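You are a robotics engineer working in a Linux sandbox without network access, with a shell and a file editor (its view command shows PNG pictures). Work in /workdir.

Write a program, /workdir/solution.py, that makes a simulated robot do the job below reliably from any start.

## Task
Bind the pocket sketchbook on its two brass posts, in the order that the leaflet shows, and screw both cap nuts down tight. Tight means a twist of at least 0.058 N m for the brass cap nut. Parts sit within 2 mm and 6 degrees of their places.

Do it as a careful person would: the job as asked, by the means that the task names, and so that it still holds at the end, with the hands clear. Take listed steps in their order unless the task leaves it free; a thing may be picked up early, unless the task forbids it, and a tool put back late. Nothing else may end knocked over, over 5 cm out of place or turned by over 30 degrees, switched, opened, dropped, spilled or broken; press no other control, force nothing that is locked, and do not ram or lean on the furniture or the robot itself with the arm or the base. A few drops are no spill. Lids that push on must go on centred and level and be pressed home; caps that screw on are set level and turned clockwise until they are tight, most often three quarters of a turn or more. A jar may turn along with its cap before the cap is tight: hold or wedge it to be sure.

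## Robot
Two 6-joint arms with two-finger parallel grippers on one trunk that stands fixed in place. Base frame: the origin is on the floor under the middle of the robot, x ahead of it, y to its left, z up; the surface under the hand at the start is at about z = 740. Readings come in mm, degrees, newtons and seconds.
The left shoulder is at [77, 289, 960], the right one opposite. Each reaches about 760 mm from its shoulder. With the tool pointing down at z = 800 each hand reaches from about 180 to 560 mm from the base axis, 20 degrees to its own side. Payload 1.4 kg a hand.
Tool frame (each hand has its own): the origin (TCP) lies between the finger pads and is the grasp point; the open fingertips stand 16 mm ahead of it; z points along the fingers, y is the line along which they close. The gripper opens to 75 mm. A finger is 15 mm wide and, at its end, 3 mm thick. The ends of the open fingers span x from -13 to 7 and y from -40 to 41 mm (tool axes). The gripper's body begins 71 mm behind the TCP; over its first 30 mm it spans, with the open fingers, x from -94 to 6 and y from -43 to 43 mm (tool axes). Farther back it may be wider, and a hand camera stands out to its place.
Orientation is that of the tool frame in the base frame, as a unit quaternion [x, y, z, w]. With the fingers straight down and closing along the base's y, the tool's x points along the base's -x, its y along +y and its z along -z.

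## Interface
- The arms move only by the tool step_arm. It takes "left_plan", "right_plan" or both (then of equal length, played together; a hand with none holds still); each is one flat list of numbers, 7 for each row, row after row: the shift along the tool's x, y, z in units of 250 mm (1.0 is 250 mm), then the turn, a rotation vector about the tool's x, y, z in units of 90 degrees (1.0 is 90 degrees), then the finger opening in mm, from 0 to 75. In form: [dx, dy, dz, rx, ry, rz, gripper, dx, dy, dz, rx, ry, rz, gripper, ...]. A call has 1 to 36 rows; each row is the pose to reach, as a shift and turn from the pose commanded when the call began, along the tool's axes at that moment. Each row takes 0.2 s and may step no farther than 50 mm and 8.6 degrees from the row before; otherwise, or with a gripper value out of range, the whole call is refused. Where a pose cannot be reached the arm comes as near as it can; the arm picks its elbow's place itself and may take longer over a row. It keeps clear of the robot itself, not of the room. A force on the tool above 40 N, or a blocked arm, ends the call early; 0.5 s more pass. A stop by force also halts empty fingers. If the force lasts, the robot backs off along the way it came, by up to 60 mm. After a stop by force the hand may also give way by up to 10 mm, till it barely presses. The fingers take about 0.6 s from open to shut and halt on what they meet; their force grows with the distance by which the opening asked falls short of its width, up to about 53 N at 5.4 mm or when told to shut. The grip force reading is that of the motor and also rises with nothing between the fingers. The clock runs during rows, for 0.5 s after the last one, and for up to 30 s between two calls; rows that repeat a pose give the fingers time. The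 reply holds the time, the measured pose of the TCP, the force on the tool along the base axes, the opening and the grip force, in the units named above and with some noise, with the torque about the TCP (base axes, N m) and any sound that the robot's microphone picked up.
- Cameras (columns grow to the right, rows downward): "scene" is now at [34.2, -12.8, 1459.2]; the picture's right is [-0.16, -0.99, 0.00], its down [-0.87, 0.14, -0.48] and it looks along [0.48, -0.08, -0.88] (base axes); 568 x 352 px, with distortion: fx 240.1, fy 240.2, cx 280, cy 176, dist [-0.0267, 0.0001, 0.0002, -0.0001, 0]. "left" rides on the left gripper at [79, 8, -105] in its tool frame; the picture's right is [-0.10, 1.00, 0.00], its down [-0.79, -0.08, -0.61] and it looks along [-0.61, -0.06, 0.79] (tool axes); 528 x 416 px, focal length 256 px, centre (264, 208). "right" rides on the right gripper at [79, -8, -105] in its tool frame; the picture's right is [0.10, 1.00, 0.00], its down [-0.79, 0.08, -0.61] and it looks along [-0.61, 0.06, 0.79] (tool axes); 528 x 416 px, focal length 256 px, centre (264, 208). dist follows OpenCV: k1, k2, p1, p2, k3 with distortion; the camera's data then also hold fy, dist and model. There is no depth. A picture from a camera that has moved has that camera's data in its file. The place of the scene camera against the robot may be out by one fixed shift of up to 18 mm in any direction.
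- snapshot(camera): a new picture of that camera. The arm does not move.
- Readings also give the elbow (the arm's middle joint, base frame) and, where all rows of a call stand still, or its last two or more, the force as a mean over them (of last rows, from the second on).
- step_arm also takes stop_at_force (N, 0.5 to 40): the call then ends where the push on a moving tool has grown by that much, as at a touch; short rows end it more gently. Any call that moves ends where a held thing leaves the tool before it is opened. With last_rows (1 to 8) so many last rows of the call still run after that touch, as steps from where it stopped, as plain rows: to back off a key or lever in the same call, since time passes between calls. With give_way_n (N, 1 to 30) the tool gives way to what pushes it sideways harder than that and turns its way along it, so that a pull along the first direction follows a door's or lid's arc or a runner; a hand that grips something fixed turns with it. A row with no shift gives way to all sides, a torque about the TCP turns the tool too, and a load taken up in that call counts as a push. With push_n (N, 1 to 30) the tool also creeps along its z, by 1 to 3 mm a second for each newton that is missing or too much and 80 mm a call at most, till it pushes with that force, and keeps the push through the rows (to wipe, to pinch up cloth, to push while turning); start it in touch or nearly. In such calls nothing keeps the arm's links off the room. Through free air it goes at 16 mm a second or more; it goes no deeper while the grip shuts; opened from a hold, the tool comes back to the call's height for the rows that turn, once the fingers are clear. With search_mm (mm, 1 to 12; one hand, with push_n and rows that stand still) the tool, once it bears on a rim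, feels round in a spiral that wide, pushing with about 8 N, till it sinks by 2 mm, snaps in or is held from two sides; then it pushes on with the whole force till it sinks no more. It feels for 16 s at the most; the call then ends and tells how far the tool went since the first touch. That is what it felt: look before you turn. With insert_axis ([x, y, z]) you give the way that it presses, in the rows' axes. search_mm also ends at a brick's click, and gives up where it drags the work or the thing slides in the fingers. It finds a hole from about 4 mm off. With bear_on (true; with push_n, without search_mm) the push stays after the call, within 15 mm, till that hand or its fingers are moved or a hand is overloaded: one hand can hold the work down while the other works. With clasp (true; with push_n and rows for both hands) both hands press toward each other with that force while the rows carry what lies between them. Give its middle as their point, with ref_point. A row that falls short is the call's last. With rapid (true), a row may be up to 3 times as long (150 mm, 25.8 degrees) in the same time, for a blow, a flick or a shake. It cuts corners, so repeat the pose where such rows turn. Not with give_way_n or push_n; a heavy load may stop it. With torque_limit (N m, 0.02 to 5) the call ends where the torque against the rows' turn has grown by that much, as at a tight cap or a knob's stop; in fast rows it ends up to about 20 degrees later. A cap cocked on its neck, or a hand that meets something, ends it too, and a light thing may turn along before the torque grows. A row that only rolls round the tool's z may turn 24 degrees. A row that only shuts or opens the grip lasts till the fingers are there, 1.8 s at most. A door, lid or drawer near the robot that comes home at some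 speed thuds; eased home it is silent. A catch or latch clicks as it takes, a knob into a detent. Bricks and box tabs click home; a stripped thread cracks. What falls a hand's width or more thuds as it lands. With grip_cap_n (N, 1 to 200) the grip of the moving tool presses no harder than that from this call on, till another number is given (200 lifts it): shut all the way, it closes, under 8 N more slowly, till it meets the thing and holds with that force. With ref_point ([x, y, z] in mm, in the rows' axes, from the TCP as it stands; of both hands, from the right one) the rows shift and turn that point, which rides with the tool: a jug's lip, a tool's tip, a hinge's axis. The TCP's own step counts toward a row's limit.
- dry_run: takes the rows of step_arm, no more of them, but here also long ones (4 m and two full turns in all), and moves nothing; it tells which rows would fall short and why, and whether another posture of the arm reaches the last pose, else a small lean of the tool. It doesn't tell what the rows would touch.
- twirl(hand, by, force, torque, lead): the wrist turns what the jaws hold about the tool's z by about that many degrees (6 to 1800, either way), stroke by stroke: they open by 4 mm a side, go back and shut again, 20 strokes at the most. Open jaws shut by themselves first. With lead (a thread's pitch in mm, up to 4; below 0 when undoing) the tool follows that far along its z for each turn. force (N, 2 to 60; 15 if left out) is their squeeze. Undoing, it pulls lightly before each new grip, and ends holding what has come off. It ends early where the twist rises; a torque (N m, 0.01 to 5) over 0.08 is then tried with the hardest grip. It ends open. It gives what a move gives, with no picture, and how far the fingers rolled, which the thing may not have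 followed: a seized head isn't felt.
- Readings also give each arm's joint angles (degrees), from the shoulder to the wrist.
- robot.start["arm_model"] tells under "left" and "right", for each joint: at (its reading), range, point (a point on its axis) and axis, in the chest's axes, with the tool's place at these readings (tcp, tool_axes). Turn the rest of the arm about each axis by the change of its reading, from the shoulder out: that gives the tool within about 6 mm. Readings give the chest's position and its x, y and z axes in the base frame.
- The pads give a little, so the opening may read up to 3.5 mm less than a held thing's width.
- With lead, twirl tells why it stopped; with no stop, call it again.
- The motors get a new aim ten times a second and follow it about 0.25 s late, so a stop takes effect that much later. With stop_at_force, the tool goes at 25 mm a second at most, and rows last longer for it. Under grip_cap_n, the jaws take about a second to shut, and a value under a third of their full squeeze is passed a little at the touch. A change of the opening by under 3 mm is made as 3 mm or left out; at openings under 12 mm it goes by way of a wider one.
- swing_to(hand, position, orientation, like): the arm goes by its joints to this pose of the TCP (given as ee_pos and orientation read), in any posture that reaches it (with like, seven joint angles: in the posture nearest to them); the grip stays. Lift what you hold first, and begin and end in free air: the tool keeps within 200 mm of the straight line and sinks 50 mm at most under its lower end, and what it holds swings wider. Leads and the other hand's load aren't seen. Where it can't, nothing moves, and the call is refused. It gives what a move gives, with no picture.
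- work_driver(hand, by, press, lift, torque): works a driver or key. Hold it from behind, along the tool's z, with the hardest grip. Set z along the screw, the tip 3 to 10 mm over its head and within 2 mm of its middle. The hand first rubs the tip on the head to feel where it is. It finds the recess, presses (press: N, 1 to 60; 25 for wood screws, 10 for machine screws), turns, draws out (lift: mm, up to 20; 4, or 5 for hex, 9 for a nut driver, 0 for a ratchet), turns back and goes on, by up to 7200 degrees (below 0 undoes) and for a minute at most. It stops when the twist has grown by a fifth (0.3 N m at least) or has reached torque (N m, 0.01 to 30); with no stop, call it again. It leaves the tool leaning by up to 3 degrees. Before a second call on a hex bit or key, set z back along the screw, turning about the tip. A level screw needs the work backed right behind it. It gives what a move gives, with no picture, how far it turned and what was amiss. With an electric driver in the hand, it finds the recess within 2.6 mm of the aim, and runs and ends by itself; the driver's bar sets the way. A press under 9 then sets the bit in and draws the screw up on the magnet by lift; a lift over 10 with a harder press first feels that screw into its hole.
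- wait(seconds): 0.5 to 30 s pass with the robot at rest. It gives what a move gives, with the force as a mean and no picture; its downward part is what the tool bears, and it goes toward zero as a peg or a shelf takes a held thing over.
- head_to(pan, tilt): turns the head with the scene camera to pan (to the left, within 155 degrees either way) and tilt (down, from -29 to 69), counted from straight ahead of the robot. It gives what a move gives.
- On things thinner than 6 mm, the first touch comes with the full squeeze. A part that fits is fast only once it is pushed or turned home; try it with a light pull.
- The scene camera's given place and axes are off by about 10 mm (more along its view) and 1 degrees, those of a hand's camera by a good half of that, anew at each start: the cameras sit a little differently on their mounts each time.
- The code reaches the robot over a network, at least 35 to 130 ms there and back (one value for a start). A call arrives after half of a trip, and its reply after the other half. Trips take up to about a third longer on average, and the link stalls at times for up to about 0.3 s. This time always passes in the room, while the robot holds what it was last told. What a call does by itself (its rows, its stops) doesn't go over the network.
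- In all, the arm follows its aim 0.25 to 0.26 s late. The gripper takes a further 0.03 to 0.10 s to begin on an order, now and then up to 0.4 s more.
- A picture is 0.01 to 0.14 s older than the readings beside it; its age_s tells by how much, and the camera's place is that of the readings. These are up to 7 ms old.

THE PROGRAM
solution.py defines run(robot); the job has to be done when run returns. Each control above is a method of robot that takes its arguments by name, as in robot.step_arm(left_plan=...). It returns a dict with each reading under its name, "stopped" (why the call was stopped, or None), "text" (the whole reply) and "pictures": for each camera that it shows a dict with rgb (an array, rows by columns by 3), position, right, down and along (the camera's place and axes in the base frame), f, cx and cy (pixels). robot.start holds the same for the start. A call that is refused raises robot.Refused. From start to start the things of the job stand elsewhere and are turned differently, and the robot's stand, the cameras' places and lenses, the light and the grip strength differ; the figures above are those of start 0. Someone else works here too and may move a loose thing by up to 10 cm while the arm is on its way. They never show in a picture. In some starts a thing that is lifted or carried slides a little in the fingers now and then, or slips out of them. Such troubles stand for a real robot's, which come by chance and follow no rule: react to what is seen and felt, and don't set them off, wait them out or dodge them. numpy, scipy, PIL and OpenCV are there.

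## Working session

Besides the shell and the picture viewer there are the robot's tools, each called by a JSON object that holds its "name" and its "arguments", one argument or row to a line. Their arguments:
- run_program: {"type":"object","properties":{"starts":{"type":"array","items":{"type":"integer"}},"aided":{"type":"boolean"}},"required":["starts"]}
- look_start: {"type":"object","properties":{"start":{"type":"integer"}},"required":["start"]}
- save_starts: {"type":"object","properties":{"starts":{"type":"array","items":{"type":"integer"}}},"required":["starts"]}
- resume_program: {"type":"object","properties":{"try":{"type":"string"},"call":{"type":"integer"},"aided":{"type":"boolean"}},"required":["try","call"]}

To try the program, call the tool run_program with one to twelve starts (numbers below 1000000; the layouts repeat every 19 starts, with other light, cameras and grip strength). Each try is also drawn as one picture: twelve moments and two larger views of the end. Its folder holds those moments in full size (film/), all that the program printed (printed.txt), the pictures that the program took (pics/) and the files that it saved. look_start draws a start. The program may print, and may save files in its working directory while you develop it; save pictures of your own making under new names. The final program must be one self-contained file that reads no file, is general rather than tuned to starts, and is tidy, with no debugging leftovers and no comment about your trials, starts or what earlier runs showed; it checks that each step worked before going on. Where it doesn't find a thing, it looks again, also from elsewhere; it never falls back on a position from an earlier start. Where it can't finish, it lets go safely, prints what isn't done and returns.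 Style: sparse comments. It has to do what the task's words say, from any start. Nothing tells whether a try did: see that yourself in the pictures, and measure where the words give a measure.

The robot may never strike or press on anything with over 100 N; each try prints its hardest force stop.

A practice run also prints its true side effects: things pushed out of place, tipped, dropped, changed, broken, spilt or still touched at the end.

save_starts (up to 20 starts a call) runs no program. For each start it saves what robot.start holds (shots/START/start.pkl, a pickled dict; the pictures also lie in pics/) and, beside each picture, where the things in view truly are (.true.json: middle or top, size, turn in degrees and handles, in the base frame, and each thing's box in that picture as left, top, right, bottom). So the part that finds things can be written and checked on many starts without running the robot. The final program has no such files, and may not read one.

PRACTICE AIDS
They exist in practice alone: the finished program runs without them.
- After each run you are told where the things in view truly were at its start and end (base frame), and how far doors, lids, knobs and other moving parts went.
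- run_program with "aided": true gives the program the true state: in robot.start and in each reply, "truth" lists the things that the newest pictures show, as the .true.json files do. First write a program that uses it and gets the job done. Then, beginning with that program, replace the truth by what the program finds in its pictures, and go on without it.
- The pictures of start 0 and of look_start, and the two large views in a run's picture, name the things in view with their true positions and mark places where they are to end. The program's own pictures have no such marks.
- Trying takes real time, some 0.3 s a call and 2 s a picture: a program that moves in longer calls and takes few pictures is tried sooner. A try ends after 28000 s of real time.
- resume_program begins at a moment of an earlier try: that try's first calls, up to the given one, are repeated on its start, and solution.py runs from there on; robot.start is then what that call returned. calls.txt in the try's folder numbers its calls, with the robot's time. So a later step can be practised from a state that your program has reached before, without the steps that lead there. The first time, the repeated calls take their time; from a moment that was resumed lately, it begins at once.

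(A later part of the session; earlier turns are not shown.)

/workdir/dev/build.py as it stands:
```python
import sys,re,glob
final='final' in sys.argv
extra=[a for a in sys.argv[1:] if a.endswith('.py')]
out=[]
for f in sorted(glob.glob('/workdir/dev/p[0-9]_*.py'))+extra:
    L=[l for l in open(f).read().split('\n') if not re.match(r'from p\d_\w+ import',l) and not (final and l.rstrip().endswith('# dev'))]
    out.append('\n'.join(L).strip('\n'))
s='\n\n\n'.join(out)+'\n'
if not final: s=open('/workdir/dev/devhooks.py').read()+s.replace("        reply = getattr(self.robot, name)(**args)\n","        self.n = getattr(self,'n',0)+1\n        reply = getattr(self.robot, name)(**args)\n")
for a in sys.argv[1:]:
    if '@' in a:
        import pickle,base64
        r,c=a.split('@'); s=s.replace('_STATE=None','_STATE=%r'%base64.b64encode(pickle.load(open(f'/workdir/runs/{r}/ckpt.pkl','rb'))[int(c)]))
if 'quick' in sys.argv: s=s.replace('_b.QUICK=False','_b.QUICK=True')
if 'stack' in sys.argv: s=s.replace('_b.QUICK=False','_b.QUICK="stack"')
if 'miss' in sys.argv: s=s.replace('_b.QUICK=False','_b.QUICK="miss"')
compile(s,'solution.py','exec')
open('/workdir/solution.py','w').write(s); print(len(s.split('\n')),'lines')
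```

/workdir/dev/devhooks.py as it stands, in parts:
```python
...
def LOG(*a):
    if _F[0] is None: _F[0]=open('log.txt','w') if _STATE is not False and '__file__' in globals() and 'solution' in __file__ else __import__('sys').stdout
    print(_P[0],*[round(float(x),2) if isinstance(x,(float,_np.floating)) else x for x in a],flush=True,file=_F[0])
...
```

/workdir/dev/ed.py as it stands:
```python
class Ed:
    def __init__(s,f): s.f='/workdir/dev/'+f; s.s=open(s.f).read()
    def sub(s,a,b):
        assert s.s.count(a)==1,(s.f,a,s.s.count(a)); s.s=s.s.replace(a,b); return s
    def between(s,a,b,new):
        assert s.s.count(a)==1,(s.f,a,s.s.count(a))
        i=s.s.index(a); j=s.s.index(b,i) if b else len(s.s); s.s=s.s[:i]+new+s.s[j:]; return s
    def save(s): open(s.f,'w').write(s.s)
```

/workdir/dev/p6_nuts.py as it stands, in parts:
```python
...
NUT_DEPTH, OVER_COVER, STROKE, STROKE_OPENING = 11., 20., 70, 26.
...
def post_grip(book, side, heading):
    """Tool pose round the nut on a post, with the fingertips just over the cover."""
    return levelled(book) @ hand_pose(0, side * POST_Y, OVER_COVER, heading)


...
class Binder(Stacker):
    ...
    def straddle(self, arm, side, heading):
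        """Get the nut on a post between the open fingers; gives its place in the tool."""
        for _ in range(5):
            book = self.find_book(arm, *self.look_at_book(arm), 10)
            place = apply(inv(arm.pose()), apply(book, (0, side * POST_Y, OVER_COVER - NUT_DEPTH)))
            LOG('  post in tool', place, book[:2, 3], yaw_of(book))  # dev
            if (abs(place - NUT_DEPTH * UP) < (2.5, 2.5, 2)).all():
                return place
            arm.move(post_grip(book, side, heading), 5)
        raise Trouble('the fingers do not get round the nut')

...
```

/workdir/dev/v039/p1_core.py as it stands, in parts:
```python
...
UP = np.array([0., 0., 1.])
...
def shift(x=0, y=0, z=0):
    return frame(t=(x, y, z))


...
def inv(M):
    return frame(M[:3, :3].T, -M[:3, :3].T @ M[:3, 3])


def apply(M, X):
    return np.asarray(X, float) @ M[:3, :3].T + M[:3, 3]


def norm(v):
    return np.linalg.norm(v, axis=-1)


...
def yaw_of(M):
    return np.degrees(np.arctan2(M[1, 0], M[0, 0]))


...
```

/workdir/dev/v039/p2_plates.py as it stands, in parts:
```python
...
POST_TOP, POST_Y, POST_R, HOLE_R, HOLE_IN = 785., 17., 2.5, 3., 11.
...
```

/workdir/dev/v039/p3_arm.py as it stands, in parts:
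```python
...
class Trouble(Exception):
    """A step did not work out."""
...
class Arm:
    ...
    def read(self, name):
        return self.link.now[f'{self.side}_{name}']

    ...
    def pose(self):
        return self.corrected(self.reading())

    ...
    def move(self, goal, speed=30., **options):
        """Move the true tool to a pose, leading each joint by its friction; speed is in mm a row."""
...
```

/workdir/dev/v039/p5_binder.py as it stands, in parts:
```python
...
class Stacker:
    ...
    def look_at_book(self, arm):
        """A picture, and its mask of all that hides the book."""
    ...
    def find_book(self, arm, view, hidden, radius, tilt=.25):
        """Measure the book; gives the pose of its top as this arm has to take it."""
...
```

```bash
cd /workdir; cat dev/t_turns.py; cat dev/devhooks.py; ls runs | grep 035; grep -E "turns|twist" runs/035_start14/log.txt | sed -n 30,75p | cut -c1-230
```

```text
import sys,re,numpy as np
for run in sys.argv[1:]:
    tot={}
    for l in open(f'/workdir/runs/{run}/log.txt'):
        m=re.search(r'turns (-?1) ([\d.]+) \[(.*?)\] (-?[\d.]+) (\[.*\])',l)
        if not m: continue
        side,n=int(m[1]),float(m[2]); B=np.array(m[3].split(),float); a=np.radians(float(m[4])); P=B[:2]+17*side*np.array([-np.sin(a),np.cos(a)])
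        T=eval(m[5])
        if not T: continue
        t=min(T,key=lambda t:np.hypot(*(np.array(t[0][:2])-P)))
        tot.setdefault(side,[]).append((n,t[1],t[0][2]))
    for s,v in tot.items():
        v=np.array(v); d=-np.diff(v[:,1]); d=(d+100)%360-100
        print(run,s,'true',v[0,0]+d.sum(),'nominal',v[-1,0],'last',d[-8:],'z drops at',(v[0,0]+np.cumsum(d))[np.diff(v[:,2])<0])
import pickle as _pk, builtins as _b
import numpy as _np
_np.set_printoptions(suppress=True,linewidth=220,precision=2)
_REC=[]; _P=['']; _F=[None]
def LOG(*a):
    if _F[0] is None: _F[0]=open('log.txt','w') if _STATE is not False and '__file__' in globals() and 'solution' in __file__ else __import__('sys').stdout
    print(_P[0],*[round(float(x),2) if isinstance(x,(float,_np.floating)) else x for x in a],flush=True,file=_F[0])
def REC(arm,view):
    import cv2
    _REC.append(dict(side=arm.side,jpg=cv2.imencode('.png',view.rgb.astype('uint8'))[1],f=view.f,centre=view.centre,given=view.given,pose=view.pose,tool=view.tool,eye=arm.eye,hidden=_np.packbits(view.hidden),opening=arm.read('opening'),notes=[]))
    view.n=len(_REC)-1
    _P[0]='p%d c%d'%(view.n,getattr(arm.link,'n',0))
def NOTE(view,tag,**k):
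    if hasattr(view,'n') and view.n<len(_REC): _REC[view.n]['notes'].append((tag,k))
_CK={}; _STATE=None; _b.QUICK=False
def _enc(job):
    t=job.table; nm=lambda p:p and getattr(p,'name',p)
    T={k:v for k,v in vars(t).items() if k not in('seen','spots','nut')}
    T['stack']=[p.name for p in t.stack]; T['places']={p.name:W for p,W in t.places.items()}
    A=[{k:(nm(v) if k=='load' else v) for k,v in vars(a).items() if k!='link'} for a in job.arms]
    J={k:v for k,v in vars(job).items() if k not in('link','table','arms')}
    return _pk.dumps((T,A,J,job.link.n))
def CKPT(job):
    _CK[job.link.n]=_enc(job); LOG('CKPT',job.link.n,'t',job.link.now['time'],__import__('time').strftime('%H:%M:%S'))
def RESTORE(job,plates):
    if not _STATE: return False
    import base64
    T,A,J,n=_pk.loads(base64.b64decode(_STATE)); P={p.name:p for p in plates}
    T['stack']=[P[k] for k in T['stack']]; T['places']={P[k]:W for k,W in T['places'].items()}
    T['nuts']=[N[:3,3] if N.ndim==2 else N for N in T['nuts']]
    vars(job.table).update(T); vars(job).update(J); job.link.n=n
    for a,d in zip(job.arms,A):
        d['load']=P.get(d['load'],d['load']); vars(a).update(d)
    return True
def SAVE():
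    _pk.dump(_REC,open('rec.pkl','wb')); _pk.dump(_CK,open('ckpt.pkl','wb'))
_b.CKPT,_b.RESTORE=CKPT,RESTORE
_b.LOG,_b.REC,_b.NOTE,_b.SAVE=LOG,REC,NOTE,SAVE
def PATCH(robot):
    P=robot.start.setdefault('pictures',{})
    for s in('left','right'):
        P.setdefault(s,dict(rgb=_np.zeros((8,8,3),'uint8'),f=1,cx=0,cy=0,right=[1,0,0],down=[0,1,0],along=[0,0,1],position=[0,0,0]))
_b.PATCH=PATCH

def TRUTH(job):
    return [(t['centre'],t['yaw'],t['tilt']) for t in job.link.now.get('truth',[]) if 'nut' in t['name'] and t['centre'][2]>770]
def TRACE():
    import traceback
    LOG(' < '.join(f'{f.name}' for f in traceback.extract_tb(__import__('sys').exc_info()[2])[::-1]))
_b.TRUTH,_b.TRACE=TRUTH,TRACE
035_start10
035_start11
035_start13
035_start14
035_start15
035_start16
035_start17
035_start18
035_start19
035_start2
035_start5
035_start8
p145 c431 turns 1 1050.0 [337.31  -5.14 778.  ] 100.26 [([321.0, -5.0, 786.0], -83.0, 0), ([354.0, 2.0, 788.0], 72.0, 0)]
p146 c434   twist [0.06] -0.08 16.1 [2.3, 2.6, -0.3] [-0.37  1.95  0.08]
p146 c434 turns 1 1120.0 [337.13  -4.66 778.  ] 100.31 [([321.0, -5.0, 786.0], -152.0, 0), ([354.0, 2.0, 788.0], 72.0, 0)]
p147 c437   twist [0.07] 0.16 15.6 [-2.5, -3.9, 0.4] [0.46 1.97 0.93]
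p147 c437 turns 1 1190.0 [336.87  -5.29 778.  ] 100.32 [([321.0, -5.0, 786.0], 136.0, 0), ([354.0, 2.0, 788.0], 72.0, 0)]
p148 c440   twist [0.04] -0.55 16.3 [1.9, 1.0, -0.1] [-1.61  2.31 -1.77]
p148 c440 turns 1 1260.0 [336.75  -4.79 778.  ] 100.26 [([321.0, -5.0, 786.0], 68.0, 0), ([354.0, 2.0, 788.0], 72.0, 0)]
p149 c443   twist [0.03] -0.06 16.2 [1.1, 1.9, 0.9] [-0.83  1.95 -1.35]
p149 c443 turns 1 1330.0 [337.3   -5.08 778.  ] 100.29 [([321.0, -5.0, 786.0], -2.0, 0), ([354.0, 2.0, 788.0], 72.0, 0)]
p150 c446   twist [0.05] -0.14 17.1 [1.5, 1.4, -0.3] [-1.4   2.13 -1.41]
p150 c446 turns 1 1400.0 [336.9   -5.06 778.  ] 100.32 [([321.0, -5.0, 785.0], -72.0, 0), ([354.0, 2.0, 788.0], 72.0, 0)]
p151 c449   twist [0.08] 0.14 16.3 [-4.2, -3.0, 0.1] [-1.2   1.6  -1.28]
p151 c449 turns 1 1470.0 [336.92  -4.72 778.  ] 100.21 [([321.0, -5.0, 785.0], -141.0, 0), ([354.0, 2.0, 788.0], 72.0, 0)]
p152 c452   twist [0.04] -0.7 16.7 [1.9, 1.9, 0.6] [-1.79  2.69 -1.2 ]
p152 c452 turns 1 1540.0 [336.77  -5.39 778.  ] 100.24 [([321.0, -5.0, 785.0], 151.0, 0), ([354.0, 2.0, 788.0], 72.0, 0)]
p153 c455   twist [0.04] -0.2 16.8 [1.5, 2.2, 0.0] [-1.05  2.63 -1.48]
p153 c455 turns 1 1610.0 [336.76  -5.29 778.  ] 100.21 [([321.0, -5.0, 785.0], 82.0, 0), ([354.0, 2.0, 788.0], 72.0, 0)]
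p154 c458   twist [0.05] -0.0 16.2 [2.1, 1.1, 0.7] [-0.8   2.37 -1.42]
p154 c458 turns 1 1680.0 [337.13  -5.88 778.  ] 100.15 [([321.0, -5.0, 785.0], 12.0, 0), ([354.0, 2.0, 788.0], 72.0, 0)]
p155 c461   twist [0.08] 0.01 16.8 [3.0, 1.4, -0.6] [ 0.    2.15 -1.47]
p155 c461 turns 1 1750.0 [336.77  -5.13 778.  ] 100.15 [([321.0, -5.0, 785.0], -56.0, 0), ([354.0, 2.0, 788.0], 72.0, 0)]
p156 c464   twist [0.] -0.18 16.2 [0.9, -0.1, 0.1] [-0.95  2.01 -0.74]
p156 c464 turns 1 1820.0 [336.87  -5.24 778.  ] 100.23 [([321.0, -5.0, 785.0], -126.0, 0), ([354.0, 2.0, 788.0], 72.0, 0)]
p157 c467   twist [0.] -0.25 16.6 [1.7, 0.8, 1.6] [-1.46  2.5  -0.55]
p157 c467 turns 1 1890.0 [336.98  -5.49 778.  ] 100.21 [([321.0, -5.0, 784.0], 164.0, 0), ([354.0, 2.0, 788.0], 72.0, 0)]
p158 c470   twist [0.04] -0.32 16.5 [1.2, 1.4, -0.8] [-1.59  2.04 -0.93]
p158 c470 turns 1 1960.0 [336.95  -4.93 778.  ] 100.18 [([321.0, -5.0, 784.0], 96.0, 0), ([354.0, 2.0, 788.0], 72.0, 0)]
p159 c473   twist [0.] 0.01 16.4 [2.4, 1.9, 3.0] [-2.28  2.15 -1.27]
p159 c473 turns 1 2030.0 [336.76  -5.13 778.  ] 100.13 [([321.0, -5.0, 784.0], 27.0, 0), ([354.0, 1.0, 788.0], 72.0, 0)]
p160 c476   twist [0.02] 0.0 16.4 [1.8, 1.0, 0.5] [-1.72  2.56 -1.4 ]
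p160 c476 turns 1 2100.0 [336.5  -5.3 778. ] 100.21 [([321.0, -5.0, 784.0], -45.0, 0), ([354.0, 1.0, 788.0], 72.0, 0)]
p161 c479   twist [0.05] -0.28 16.3 [1.4, 2.9, 1.5] [-0.81  2.48 -1.3 ]
p161 c479 turns 1 2170.0 [337.37  -6.12 778.  ] 100.13 [([321.0, -5.0, 784.0], -111.0, 0), ([354.0, 1.0, 788.0], 72.0, 0)]
p162 c482   twist [0.07] -0.49 55.6 [0.7, -0.7, 0.6] [-1.27 -0.54 -1.57]
p162 c482   twist [0.06] -0.41 55.3 [3.0, 2.1, -0.3] [-1.84  0.56 -1.8 ]
p162 c482   twist [0.04] -0.51 56.0 [2.2, 0.7, 0.5] [-1.44  1.5  -1.74]
p162 c482   twist [0.1] -0.67 56.1 [2.2, 2.3, 1.4] [-0.68  1.89 -1.64]
p162 c482 turns 1 2240.0 [336.77  -5.26 778.  ] 100.18 [([320.0, -5.0, 784.0], -179.0, 0), ([354.0, 1.0, 788.0], 72.0, 0)]
p163 c488   twist [0.05] -0.52 56.3 [1.4, 1.4, 1.4] [-1.6  -0.56 -1.83]
p163 c488   twist [0.08] -0.58 56.1 [1.5, 1.5, 1.3] [-1.96  0.57 -1.81]
p163 c488   twist [0.04] -0.41 55.9 [1.9, 1.4, 1.5] [-1.46  1.24 -1.67]
p163 c488   twist [0.07] -0.75 56.3 [1.9, 1.3, 2.1] [-1.11  2.05 -1.66]
p163 c488 turns 1 2310.0 [336.23  -5.53 778.  ] 100.12 [([320.0, -6.0, 783.0], 111.0, 0), ([353.0, 1.0, 788.0], 72.0, 0)]
p164 c494   twist [0.2] -1.76 55.8 [2.9, 2.2, 1.1] [-2.08 -0.59 -1.88]
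p164 c494   twist [0.28] -2.04 56.5 [2.6, 2.2, 1.2] [-2.11  0.25 -1.96]
p164 c494   twist [0.18] -1.94 56.0 [-2.4, -2.5, 2.4] [-1.43  0.68 -1.34]
```

```bash
cd /workdir; grep -E "turns|twist" runs/035_start14/log.txt | sed -n 72,100p | cut -c1-200; python3 dev/t_turns.py 035_start{10,11,14,15,16,17,18,19,2,5,8}; ls runs/035_start14
```

```text
p163 c488 turns 1 2310.0 [336.23  -5.53 778.  ] 100.12 [([320.0, -6.0, 783.0], 111.0, 0), ([353.0, 1.0, 788.0], 72.0, 0)]
p164 c494   twist [0.2] -1.76 55.8 [2.9, 2.2, 1.1] [-2.08 -0.59 -1.88]
p164 c494   twist [0.28] -2.04 56.5 [2.6, 2.2, 1.2] [-2.11  0.25 -1.96]
p164 c494   twist [0.18] -1.94 56.0 [-2.4, -2.5, 2.4] [-1.43  0.68 -1.34]
p164 c494   twist [0.16] -1.3 56.2 [1.3, 1.5, 1.4] [-0.83  1.67 -1.82]
p164 c494 turns 1 2380.0 [336.11  -5.71 778.  ] 100.0 [([319.0, -6.0, 783.0], 66.0, 0), ([353.0, 1.0, 788.0], 72.0, 0)]
p165 c500   twist [0.17] -1.53 56.4 [1.3, 0.5, 0.6] [-1.37 -0.58 -0.94]
p165 c500   twist [0.24] -2.21 55.8 [1.8, 0.1, -0.3] [-1.24  0.08 -0.93]
p165 c500   twist [0.19] -1.07 56.5 [2.0, 1.3, 0.1] [-0.94  1.56 -1.11]
p165 c500   twist [0.23] -1.97 56.3 [1.4, 0.4, 0.9] [-0.48  1.69 -0.68]
p165 c500 turns 1 2450.0 [335.72  -5.92 778.  ] 99.83 [([319.0, -6.0, 783.0], 54.0, 0), ([352.0, 0.0, 788.0], 72.0, 0)]
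p166 c506   twist [0.21] -1.53 55.7 [-2.9, -3.7, 1.1] [-1.29 -0.45 -1.33]
p166 c506   twist [0.2] -1.97 55.9 [1.5, 1.5, 1.2] [-1.71  0.76 -1.69]
p166 c506   twist [0.21] -1.28 56.2 [2.1, 1.8, 0.6] [-0.47  1.88 -1.86]
p166 c506   twist [0.2] -1.63 56.1 [2.2, 1.1, 0.7] [-0.58  2.6  -1.86]
p166 c506 turns 1 2520.0 [334.86  -6.59 778.  ] 99.61 [([319.0, -6.0, 783.0], 46.0, 0), ([352.0, 0.0, 788.0], 72.0, 0)]
p167 c512   twist [0.2] -2.01 56.1 [-4.1, -2.7, 1.6] [-1.85 -0.62 -1.48]
p167 c512   twist [0.16] -1.38 56.1 [1.5, 1.7, 2.4] [-2.74  0.85 -1.8 ]
p167 c512   twist [0.26] -1.88 56.3 [-0.9, -0.7, 0.2] [-2.09  1.27 -1.77]
p167 c512   twist [0.19] -1.34 55.8 [2.6, 1.9, 1.4] [-1.41  2.47 -1.8 ]
p167 c512 turns 1 2590.0 [335.15  -6.57 778.  ] 99.65 [([319.0, -6.0, 783.0], 39.0, 0), ([352.0, 0.0, 788.0], 72.0, 0)]
p168 c518   twist [0.21] -1.91 55.9 [1.7, 1.1, 0.9] [-1.67 -0.37 -1.72]
p168 c518   twist [0.17] -1.5 56.5 [4.7, 4.0, 0.6] [-1.15  0.76 -1.97]
p168 c518   twist [0.22] -1.87 56.3 [0.9, 1.6, 2.6] [-1.21  1.3  -1.92]
p168 c518   twist [0.23] -1.12 56.0 [-1.5, -2.2, 2.0] [ 0.31  2.12 -1.35]
p168 c518 turns 1 2660.0 [335.16  -6.63 778.  ] 99.62 [([319.0, -6.0, 783.0], 33.0, 0), ([352.0, 0.0, 788.0], 72.0, 0)]
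p169 c524   twist [0.17] -1.31 56.1 [1.8, 2.0, 0.6] [-1.18  0.79 -1.95]
p169 c524   twist [0.21] -2.06 55.8 [4.6, 6.3, 1.0] [-0.98  1.5  -2.22]
p169 c524   twist [0.18] -1.44 55.8 [0.8, 1.7, 1.3] [-0.89  2.18 -1.8 ]
035_start10 1 true 2431.0 nominal 2502.5 last [71. 68. 67. 69. 70. 60. 65. 32.] z drops at [ 483.  965. 1447. 1861. 2334.]
035_start10 -1 true 2462.0 nominal 2677.5 last [69. 69. 66. 58. 41.  9.  7.  0.] z drops at [ 486.  968. 1385. 1869. 2281.]
035_start11 1 true 2426.0 nominal 2467.5 last [71. 68. 68. 69. 69. 68. 67.  6.] z drops at [ 486.  970. 1386. 1871. 2285.]
035_start11 -1 true 2552.0 nominal 2607.5 last [68. 69. 70. 68. 68. 68. 68.  1.] z drops at [ 484.  968. 1382. 1864. 2347.]
035_start14 1 true 2369.0 nominal 2730.0 last [68. 70. 45. 12.  8.  7.  6.  4.] z drops at [ 488.  974. 1390. 1874. 2287.]
035_start14 -1 true 2494.0 nominal 2520.0 last [71. 68. 70. 71. 68. 68. 69. 61.] z drops at [ 491.  975. 1392. 1878. 2296.]
035_start15 1 true 2387.0 nominal 2432.5 last [67. 69. 69. 69. 68. 68. 68. 43.] z drops at [ 485.  969. 1384. 1866. 2276.]
035_start15 -1 true 2609.0 nominal 2922.5 last [70. 65. 66. 60.  0.  0.  0.  1.] z drops at [ 485.  969. 1381. 1864. 2278.]
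035_start16 1 true 2398.0 nominal 2485.0 last [69. 70. 69. 68. 68. 69. 48.  0.] z drops at [ 486.  970. 1385. 1868. 2281.]
035_start16 -1 true 2558.0 nominal 3010.0 last [67. 63.  0.  0.  0.  0.  0.  0.] z drops at [ 487.  973. 1390. 1875. 2290.]
035_start17 1 true 2429.0 nominal 2485.0 last [69. 71. 64. 68. 69. 69. 65. 13.] z drops at [ 488.  972. 1389. 1873. 2282.]
035_start17 -1 true 2619.0 nominal 2695.0 last [68. 68. 70. 69. 67. 68. 65.  0.] z drops at [ 485.  971. 1383. 1868. 2280.]
035_start18 1 true 2472.0 nominal 2607.5 last [65. 68. 70. 69. 65. 53.  1.  0.] z drops at [ 486.  975. 1390. 1873. 2284.]
035_start18 -1 true 2576.0 nominal 2642.5 last [69. 69. 69. 68. 69. 70. 66. 30.] z drops at [ 482.  966. 1377. 1858. 2273.]
035_start19 1 true 2443.0 nominal 2485.0 last [67. 69. 71. 67. 67. 69. 68. 20.] z drops at [ 486.  973. 1388. 1874. 2286.]
035_start19 -1 true 2515.0 nominal 2572.5 last [70. 68. 68. 70. 69. 65. 68. 24.] z drops at [ 487.  976. 1392. 1877. 2289.]
035_start2 1 true 2484.0 nominal 2572.5 last [70. 67. 70. 70. 68. 67. 56.  0.] z drops at [ 488.  976. 1392. 1878. 2293.]
035_start2 -1 true 2553.0 nominal 2625.0 last [67. 70. 71. 65. 59. 54. 68. 13.] z drops at [ 487.  974. 1392. 1877. 2294.]
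035_start5 1 true 2457.0 nominal 2485.0 last [70. 68. 69. 70. 68. 69. 69. 21.] z drops at [ 488.  975. 1392. 1812. 2298.]
035_start5 -1 true 2514.0 nominal 2572.5 last [70. 71. 68. 70. 69. 67. 66. 20.] z drops at [ 487.  971. 1388. 1875. 2292.]
035_start8 1 true 2481.0 nominal 2537.5 last [71. 68. 69. 69. 69. 69. 54.  0.] z drops at [ 487.  974. 1389. 1875. 2289.]
035_start8 -1 true 2581.0 nominal 2625.0 last [70. 69. 69. 70. 69. 69. 68. 10.] z drops at [ 489.  976. 1395. 1879. 2295.]
calls.txt
ckpt.pkl
film
film.png
log.txt
pics
printed.txt
rec.pkl
solution.py
```

```bash
cd /workdir; cat dev/x_retight.py; grep -l "retight\|again" runs/03[0-4]*/solution.py | head; ls runs | grep -E "^03[0-3]"; for r in runs/032* runs/033*; do echo $r; tail -40 $r/log.txt 2>/dev/null | grep -E "twist|turns" | cut -c1-200; tail -5 $r/printed.txt | cut -c1-200; done
```

```text
def run(robot):
    PATCH(robot); b=Binder(robot); RESTORE(b,(BACK,NUT)+ORDER); T=b.table
    try:
        _,arm,heading=b.roles(T.places[BACK]); b.clamp(b.other(arm))
        for side in (-1,1):
            arm.grip=STROKE_OPENING
            book=b.approach(arm,side,heading)
            for height in (22, 0):
                arm.move(shift(z=height) @ post_grip(book, side, heading), 6)
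                book = b.find_book(arm, *b.look_at_book(arm), 10)
            for force in (45,200,200,200)[:4 if side<0 else 2]:
                pivot=b.take_hold(arm,side,book,heading,force); LOG('grip',arm.read('finger_force'),arm.read('opening'))
                start=shift(*-pivot)@arm.pose()
                for k in range(8):
                    arm.follow([shift(*pivot)@turn(z=-a)@start for a in np.linspace(6*k,6*k+6,4)])
                    t=[arm.read('torque')[2]]
                    for _ in range(2): arm.link.call('wait',seconds=.5); t.append(arm.read('torque')[2])
                    LOG('   ',np.array(t),(arm.joints(arm.aim) - arm.joints(arm.reading()))[5],arm.read('finger_force'),arm.read('opening'),arm.link.now.get('sound'))
                book=b.turn_back(arm,side,book,heading); LOG('turns',side,force,TRUTH(b))
            b.rise(arm)
    finally: SAVE()
030_start2
031_start2
032_start2
033_start0
033_start1
033_start10
033_start12
033_start13
033_start3
033_start4
033_start5
033_start6
033_start7
033_start8
033_start9
runs/032_start2
p9 c978 turns -1 200 [([326.0, -36.0, 783.0], -60.0, 0), ([359.0, -30.0, 783.0], 117.0, 0)]
p14 c1015 turns 1 45 [([326.0, -37.0, 783.0], -61.0, 0), ([360.0, -30.0, 783.0], 117.0, 0)]
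p15 c1043 turns 1 200 [([326.0, -37.0, 783.0], -61.0, 0), ([359.0, -31.0, 783.0], 117.0, 0)]
runs/033_start0
Starting over from a new look: the book is not where it was.
Starting over from a new look: the book is not where it was.
Starting over from a new look: the book is not where it was.
Starting over from a new look: the book is not where it was.
Not done: 2 of the 2 nuts not tight.
runs/033_start1
p137 c403   twist [0.1] -0.21 20.0 [6.1, 5.7, -1.3] [-0.79 -0.25  1.34]
Starting over from a new look: the left arm does not reach its goal.
Starting over from a new look: the left arm does not reach its goal.
Starting over from a new look: the left arm does not reach its goal.
Starting over from a new look: the left arm does not reach its goal.
Not done: 2 of the 2 nuts not tight.
runs/033_start10
Starting over from a new look: the book is not where it was.
Not done: 2 of the 2 nuts not tight.
runs/033_start12
Starting over from a new look: the left arm was stopped: stopped in row 11 (left hand): the held thing left the tool; the commanded pose is now the measured one.
Starting over from a new look: the right arm does not reach its goal.
Starting over from a new look: the right arm does not reach its goal.
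Starting over from a new look: the right arm does not reach its goal.
Not done: the white page block is not on the posts; the painted cover is not on the posts; 2 of the 2 nuts not tight.
runs/033_start13
Starting over from a new look: the book is not where it was.
Starting over from a new look: the book is not where it was.
Starting over from a new look: the fingers missed the nut.
Starting over from a new look: the left arm does not reach its goal.
Not done: 2 of the 2 nuts not tight.
runs/033_start3
p142 c417   twist [0.06] -0.09 16.8 [1.8, 2.7, -0.9] [2.3  2.28 0.14]
p142 c417 turns 1 140.0 [348.4    2.97 778.  ] 101.74 [([336.0, -4.0, 788.0], 52.0, 0), ([369.0, 3.0, 788.0], -58.0, 0)]
p143 c420   twist [0.03] -0.22 17.3 [2.0, 2.8, 1.0] [-0.43  2.8  -1.94]
p143 c420 turns 1 210.0 [346.55   4.46 778.  ] 102.12 [([336.0, -4.0, 788.0], -18.0, 0), ([369.0, 3.0, 788.0], -58.0, 0)]
p148 c433   twist [0.06] -0.08 16.8 [2.2, 1.9, -0.4] [ 0.8   1.88 -0.56]
p148 c433 turns -1 140.0 [349.55   2.85 778.  ] 101.77 [([336.0, -4.0, 788.0], -19.0, 0), ([369.0, 3.0, 788.0], -128.0, 0)]
p149 c436   twist [0.05] -0.41 16.7 [1.6, 1.4, 0.6] [-1.08  2.34 -0.64]
p149 c436 turns -1 210.0 [348.22   3.84 778.  ] 101.94 [([336.0, -4.0, 788.0], -19.0, 0), ([369.0, 3.0, 788.0], 162.0, 0)]
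Starting over from a new look: the black page block is not where it was.
Starting over from a new look: the book is not where it was.
The sketchbook is bound.
runs/033_start4
p304 c1022   twist [0.03] -0.76 16.3 [-2.6, 1.3, -0.3] [ 1.59 -1.09  0.09]
p304 c1022 turns 1 140.0 [331.56  13.25 778.  ] -106.15 [([348.0, 8.0, 788.0], 180.0, 0), ([316.0, 19.0, 788.0], -118.0, 0)]
p305 c1025   twist [0.07] -0.26 15.9 [4.4, -3.7, 0.9] [ 2.24 -1.36 -1.69]
p305 c1025 turns 1 210.0 [332.19  13.7  778.  ] -106.07 [([348.0, 9.0, 788.0], 111.0, 0), ([316.0, 20.0, 788.0], -118.0, 0)]
p309 c1036   twist [0.02] -0.26 16.2 [-2.8, 1.8, -0.3] [ 1.98  0.25 -0.9 ]
p309 c1036 turns -1 140.0 [330.76  14.28 778.  ] -106.25 [([348.0, 9.0, 788.0], 111.0, 0), ([316.0, 20.0, 788.0], 174.0, 0)]
p310 c1039   twist [0.08] -0.21 16.6 [-2.9, 1.7, 1.2] [ 1.92  0.36 -1.42]
p310 c1039 turns -1 210.0 [332.11  15.37 778.  ] -106.06 [([348.0, 10.0, 788.0], 111.0, 0), ([316.0, 20.0, 788.0], 105.0, 0)]
Starting over from a new look: the nut is not on its post.
Starting over from a new look: the fingers missed the nut.
The sketchbook is bound.
runs/033_start5
p130 c390   twist [0.02] -0.33 17.6 [1.8, 1.3, 1.9] [-1.82  6.51 -4.62]
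p130 c390 turns 1 140.0 [355.29 -10.75 778.  ] 98.76 [([348.0, -16.0, 796.0], -142.0, 2), ([373.0, -9.0, 795.0], -155.0, 4)]
Starting over from a new look: the book is not where it was.
Starting over from a new look: the book is not where it was.
Starting over from a new look: the book is not where it was.
Starting over from a new look: the book is not where it was.
Not done: 2 of the 2 nuts not tight.
runs/033_start6
Starting over from a new look: the book is not where it was.
Starting over from a new look: the book is not where it was.
Starting over from a new look: the book is not where it was.
Starting over from a new look: the book is not where it was.
Not done: 2 of the 2 nuts not tight.
runs/033_start7
p132 c392   twist [0.02] -0.59 15.5 [2.8, 3.9, -1.1] [3.06 0.22 1.41]
p132 c392 turns 1 140.0 [343.6  -10.75 778.  ] 99.95 [([321.0, -3.0, 788.0], 110.0, 0), ([355.0, 2.0, 788.0], 160.0, 0)]
p133 c395   twist [0.] -0.45 15.8 [1.4, 2.2, 2.8] [ 1.95  1.02 -0.48]
p133 c395 turns 1 210.0 [342.17 -10.09 778.  ] 100.29 [([321.0, -3.0, 788.0], 40.0, 0), ([355.0, 2.0, 788.0], 160.0, 0)]
p137 c406   twist [0.01] -0.56 16.1 [4.4, 4.8, -0.3] [ 3.13 -0.21  1.06]
p137 c406 turns -1 140.0 [344.38 -11.84 778.  ] 100.01 [([321.0, -3.0, 788.0], 40.0, 0), ([355.0, 2.0, 788.0], 91.0, 0)]
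p138 c409   twist [0.04] -0.4 16.3 [2.4, 1.1, 0.0] [ 1.54 -0.71  1.26]
p138 c409 turns -1 210.0 [343.99 -10.45 778.  ] 100.55 [([322.0, -3.0, 788.0], 40.0, 0), ([355.0, 2.0, 788.0], 20.0, 0)]
The sketchbook is bound.
runs/033_start8
Starting over from a new look: the book is not where it was.
Starting over from a new look: the book is not where it was.
Starting over from a new look: the book is not where it was.
Starting over from a new look: the book is not where it was.
Not done: the black page block is not on the posts; the orange divider is not on the posts; the kraft page block is not on the posts; the pink divider is not on the posts; the white page block is not 
runs/033_start9
p166 c483   twist [0.05] -0.5 18.0 [1.5, 1.0, 0.2] [ 1.26  1.58 -1.69]
p166 c483 turns 1 140.0 [350.34   4.91 778.  ] 99.73 [([335.0, 3.0, 788.0], -161.0, 0), ([368.0, 8.0, 788.0], -47.0, 0)]
p168 c488   twist [0.04] -0.35 21.0 [1.3, 1.5, 0.4] [ 0.39  2.24 -1.15]
p168 c488 turns 1 210.0 [348.63   5.77 778.  ] 100.0 [([335.0, 3.0, 788.0], 130.0, 0), ([368.0, 8.0, 788.0], -47.0, 0)]
p172 c499   twist [0.05] -0.63 18.6 [4.5, 4.6, -1.0] [ 2.29  1.53 -1.54]
p172 c499 turns -1 140.0 [350.82   3.58 778.  ] 99.63 [([335.0, 2.0, 788.0], 130.0, 0), ([368.0, 8.0, 788.0], -116.0, 0)]
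p173 c502   twist [0.08] -0.72 16.4 [3.5, 2.8, -1.6] [-0.3   1.84 -0.61]
p173 c502 turns -1 210.0 [349.46   4.44 778.  ] 99.91 [([335.0, 2.0, 788.0], 130.0, 0), ([369.0, 7.0, 788.0], 175.0, 0)]
Starting over from a new look: the left arm was stopped: stopped in row 6 (left hand): the held thing left the tool; the commanded pose is now the measured one.
Starting over from a new look: the left arm was stopped: stopped in row 5 (left hand): the held thing left the tool; the commanded pose is now the measured one.
The sketchbook is bound.
```

```bash
cd /workdir; cut -c1-160 runs/032_start2/log.txt | grep -v level | head -80; python3 dev/t_turns.py 031_start2; grep turns runs/031_start2/log.txt | tail -3
```

```text
p0 c852 see painted cover 0.88 0.28 [-8.64 -2.13 -1.38 -0.03 -0.1   2.21]
p1 c855 see painted cover 0.85 0.14 [ 5.58  1.24 -1.12 -0.02 -0.3   0.04]
p1 c855 clamp 54.9 [-2.16 -0.08 -0.83  0.24 -0.13  0.31] [-0.9, 0.8, 3.7]
p2 c860 book 0.96 0.98 0.92 2 [ 4.05 -1.43  0.78  1.73 -0.07 -2.08]
p3 c862 book 0.92 0.91 0.94 1 [-0.41  3.57  0.64  1.08 -0.09  0.07]
p4 c864 book 0.9 0.92 0.86 1 [-0.97 -0.25 -0.3  -0.01 -0.   -0.23]
p5 c866 book 0.89 0.9 0.89 1 [-0.41  0.12  0.2  -0.04  0.03 -0.08]
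p5 c866   post in tool -1.25 -1.18 19.22
p5 c866 grip 42.6 14.3
p5 c866     [0.22 0.1  0.12] -1.42 42.4 14.3 None
p5 c866     [0.19 0.17 0.14] -1.68 42.2 14.3 None
p5 c866     [0.23 0.18 0.17] -1.78 42.2 14.3 None
p5 c866     [0.24 0.2  0.2 ] -1.95 42.9 14.6 None
p5 c866     [0.24 0.12 0.15] -1.73 43.0 14.6 None
p5 c866     [0.14 0.14 0.12] -1.51 43.4 14.6 None
p5 c866     [0.18 0.13 0.1 ] -1.72 41.8 14.3 None
p5 c866     [0.18 0.17 0.17] -1.59 41.7 14.3 None
p6 c894 book 0.91 0.9 0.94 1 [ 1.33  1.89  0.31  0.02  0.01 -0.02]
p6 c894 turns -1 45 [([328.0, -35.0, 783.0], -59.0, 0), ([362.0, -28.0, 783.0], 157.0, 0)]
p6 c894   post in tool 0.61 0.81 18.44
p6 c894 grip 57.7 14.3
p6 c894     [0.29 0.15 0.16] -1.64 57.9 14.3 None
p6 c894     [0.15 0.15 0.15] -1.7 58.2 14.3 None
p6 c894     [0.2  0.13 0.12] -1.58 57.9 14.3 None
p6 c894     [0.24 0.17 0.17] -1.76 58.3 14.3 None
p6 c894     [0.3  0.22 0.18] -1.98 57.7 14.3 None
p6 c894     [0.28 0.19 0.18] -1.73 57.9 14.3 None
p6 c894     [0.31 0.25 0.16] -1.85 58.2 14.3 None
p6 c894     [0.24 0.18 0.18] -1.75 58.7 14.3 None
p7 c922 book 0.94 0.96 0.9 1 [-0.67  1.76 -0.14 -0.12 -0.04 -0.46]
p7 c922 turns -1 200 [([327.0, -36.0, 783.0], -60.0, 0), ([360.0, -29.0, 783.0], 135.0, 0)]
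p7 c922   post in tool 1.82 -1.51 19.91
p7 c922 grip 57.8 14.3
p7 c922     [0.15 0.17 0.15] -1.76 58.2 14.3 None
p7 c922     [0.19 0.16 0.16] -1.79 57.6 14.0 None
p7 c922     [0.31 0.21 0.23] -2.08 57.8 14.3 None
p7 c922     [0.3  0.2  0.18] -1.73 58.1 14.3 None
p7 c922     [0.25 0.19 0.19] -1.72 58.0 14.3 None
p7 c922     [0.25 0.2  0.2 ] -1.81 57.6 14.3 None
p7 c922     [0.18 0.14 0.22] -1.76 58.2 14.3 None
p7 c922     [0.18 0.19 0.14] -1.57 58.3 14.3 None
p8 c950 book 0.92 0.93 0.9 1 [-0.69  0.61 -0.24  0.1  -0.   -0.24]
p8 c950 turns -1 200 [([326.0, -36.0, 783.0], -60.0, 0), ([360.0, -30.0, 783.0], 119.0, 0)]
p8 c950   post in tool 0.12 -0.69 18.78
p8 c950 grip 57.8 14.3
p8 c950     [0.28 0.24 0.22] -2.22 58.3 14.3 None
p8 c950     [0.26 0.25 0.28] -2.31 58.1 14.6 None
p8 c950     [0.16 0.23 0.14] -1.94 57.3 14.3 None
p8 c950     [0.26 0.19 0.2 ] -1.69 58.3 14.3 None
p8 c950     [0.37 0.38 0.37] -2.8 57.9 14.3 None
p8 c950     [0.42 0.41 0.41] -3.1 57.7 14.3 None
p8 c950     [0.31 0.3  0.31] -2.3 57.5 14.3 None
p8 c950     [0.23 0.2  0.2 ] -1.78 57.8 14.3 None
p9 c978 book 0.92 0.92 0.92 1 [-0.25  0.06 -0.11 -0.1  -0.03 -0.15]
p9 c978 turns -1 200 [([326.0, -36.0, 783.0], -60.0, 0), ([359.0, -30.0, 783.0], 117.0, 0)]
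p10 c981 book 0.98 0.98 0.99 1 [-2.61 -2.61  1.53  0.94  0.48 -0.31]
p11 c983 book 0.97 0.97 0.96 1 [ 0.45  3.16 -0.26  0.09  0.13  0.34]
p12 c985 book 0.93 0.92 0.97 1 [-0.38 -0.05 -0.41  0.12 -0.13  0.06]
p13 c987 book 0.97 0.97 0.97 1 [-0.72 -0.46 -0.55  0.25 -0.08 -0.2 ]
p13 c987   post in tool -0.56 -2.03 20.53
p13 c987 grip 42.0 14.6
p13 c987     [0.13 0.19 0.2 ] -1.47 43.0 14.6 None
p13 c987     [0.19 0.21 0.21] -1.47 42.5 14.6 None
p13 c987     [0.12 0.14 0.16] -1.22 41.6 14.3 None
p13 c987     [0.21 0.18 0.2 ] -1.68 41.5 14.3 None
p13 c987     [0.28 0.29 0.29] -2.33 41.0 14.3 None
p13 c987     [0.28 0.28 0.28] -1.99 41.8 14.6 None
p13 c987     [0.2  0.2  0.21] -1.53 42.3 14.6 None
p13 c987     [0.15 0.15 0.17] -1.29 41.4 14.3 None
p14 c1015 book 0.94 0.92 0.98 1 [ 1.17  1.38  0.24  0.4  -0.04  0.09]
p14 c1015 turns 1 45 [([326.0, -37.0, 783.0], -61.0, 0), ([360.0, -30.0, 783.0], 117.0, 0)]
p14 c1015   post in tool 1.23 0.76 17.77
p14 c1015 grip 58.1 14.3
p14 c1015     [0.32 0.36 0.35] -2.68 57.9 14.3 None
p14 c1015     [0.32 0.26 0.23] -1.75 58.1 14.3 None
p14 c1015     [0.17 0.18 0.15] -1.46 57.7 14.3 None
p14 c1015     [0.3  0.29 0.25] -2.08 58.2 14.0 None
p14 c1015     [0.42 0.46 0.39] -2.76 58.0 14.3 None
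p14 c1015     [0.4  0.39 0.31] -2.36 57.5 14.3 None
p14 c1015     [0.27 0.27 0.29] -1.94 57.7 14.3 None
031_start2 1 true 2455.0 nominal 2506.0 last [69. 70. 70. 67. 68. 70. 66. 37.] z drops at [ 489.  974. 1388. 1870. 2282.]
031_start2 -1 true 2440.0 nominal 2674.0 last [69. 70. 64. 56. 19.  8.  7.  2.] z drops at [ 487.  971. 1382. 1868. 2348.]
p120 c817 turns -1 2590.0 [339.9  -26.14 777.83] 98.76 [([329.0, -34.0, 783.0], -112.0, 0), ([362.0, -27.0, 783.0], 172.0, 0)]
p121 c834 turns -1 2660.0 [339.34 -26.19 777.92] 98.69 [([329.0, -34.0, 783.0], -112.0, 0), ([362.0, -27.0, 783.0], 165.0, 0)]
p122 c843 turns -1 2674.0 [339.79 -26.18 777.93] 98.73 [([329.0, -34.0, 783.0], -112.0, 0), ([362.0, -27.0, 783.0], 163.0, 0)]
```

```bash
cd /workdir; python3 - <<'E'
import sys; sys.path.insert(0,'dev')
from ed import Ed
e=Ed('dev/p6_nuts.py') if False else None
s=open('dev/p6_nuts.py').read()
old=s[s.index("        for _ in range(5):\n            book = self.find_book(arm, *self.look_at_book(arm), 10)\n            place"):s.index("        raise Trouble('the fingers do not get round the nut')")]
new='''        lead = np.zeros(3)
        for k in range(7):
            book = self.find_book(arm, *self.look_at_book(arm), 10)
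            place = apply(inv(arm.pose()), apply(book, (0, side * POST_Y, OVER_COVER - NUT_DEPTH)))
            LOG('  post in tool', place, book[:2, 3], yaw_of(book))  # dev
            if (abs(place - NUT_DEPTH * UP) < (2.5, 2.5, 2)).all():
                return place
            goal = post_grip(book, side, heading)
            miss = (goal - arm.pose())[:3, 3]
            if k and norm(miss) < 6:
                lead += miss / 2
            arm.move(shift(*lead) @ goal, 5)
'''
open('dev/p6_nuts.py','w').write(s.replace(old,new))
E
python3 dev/build.py
```

```text
1995 lines
```

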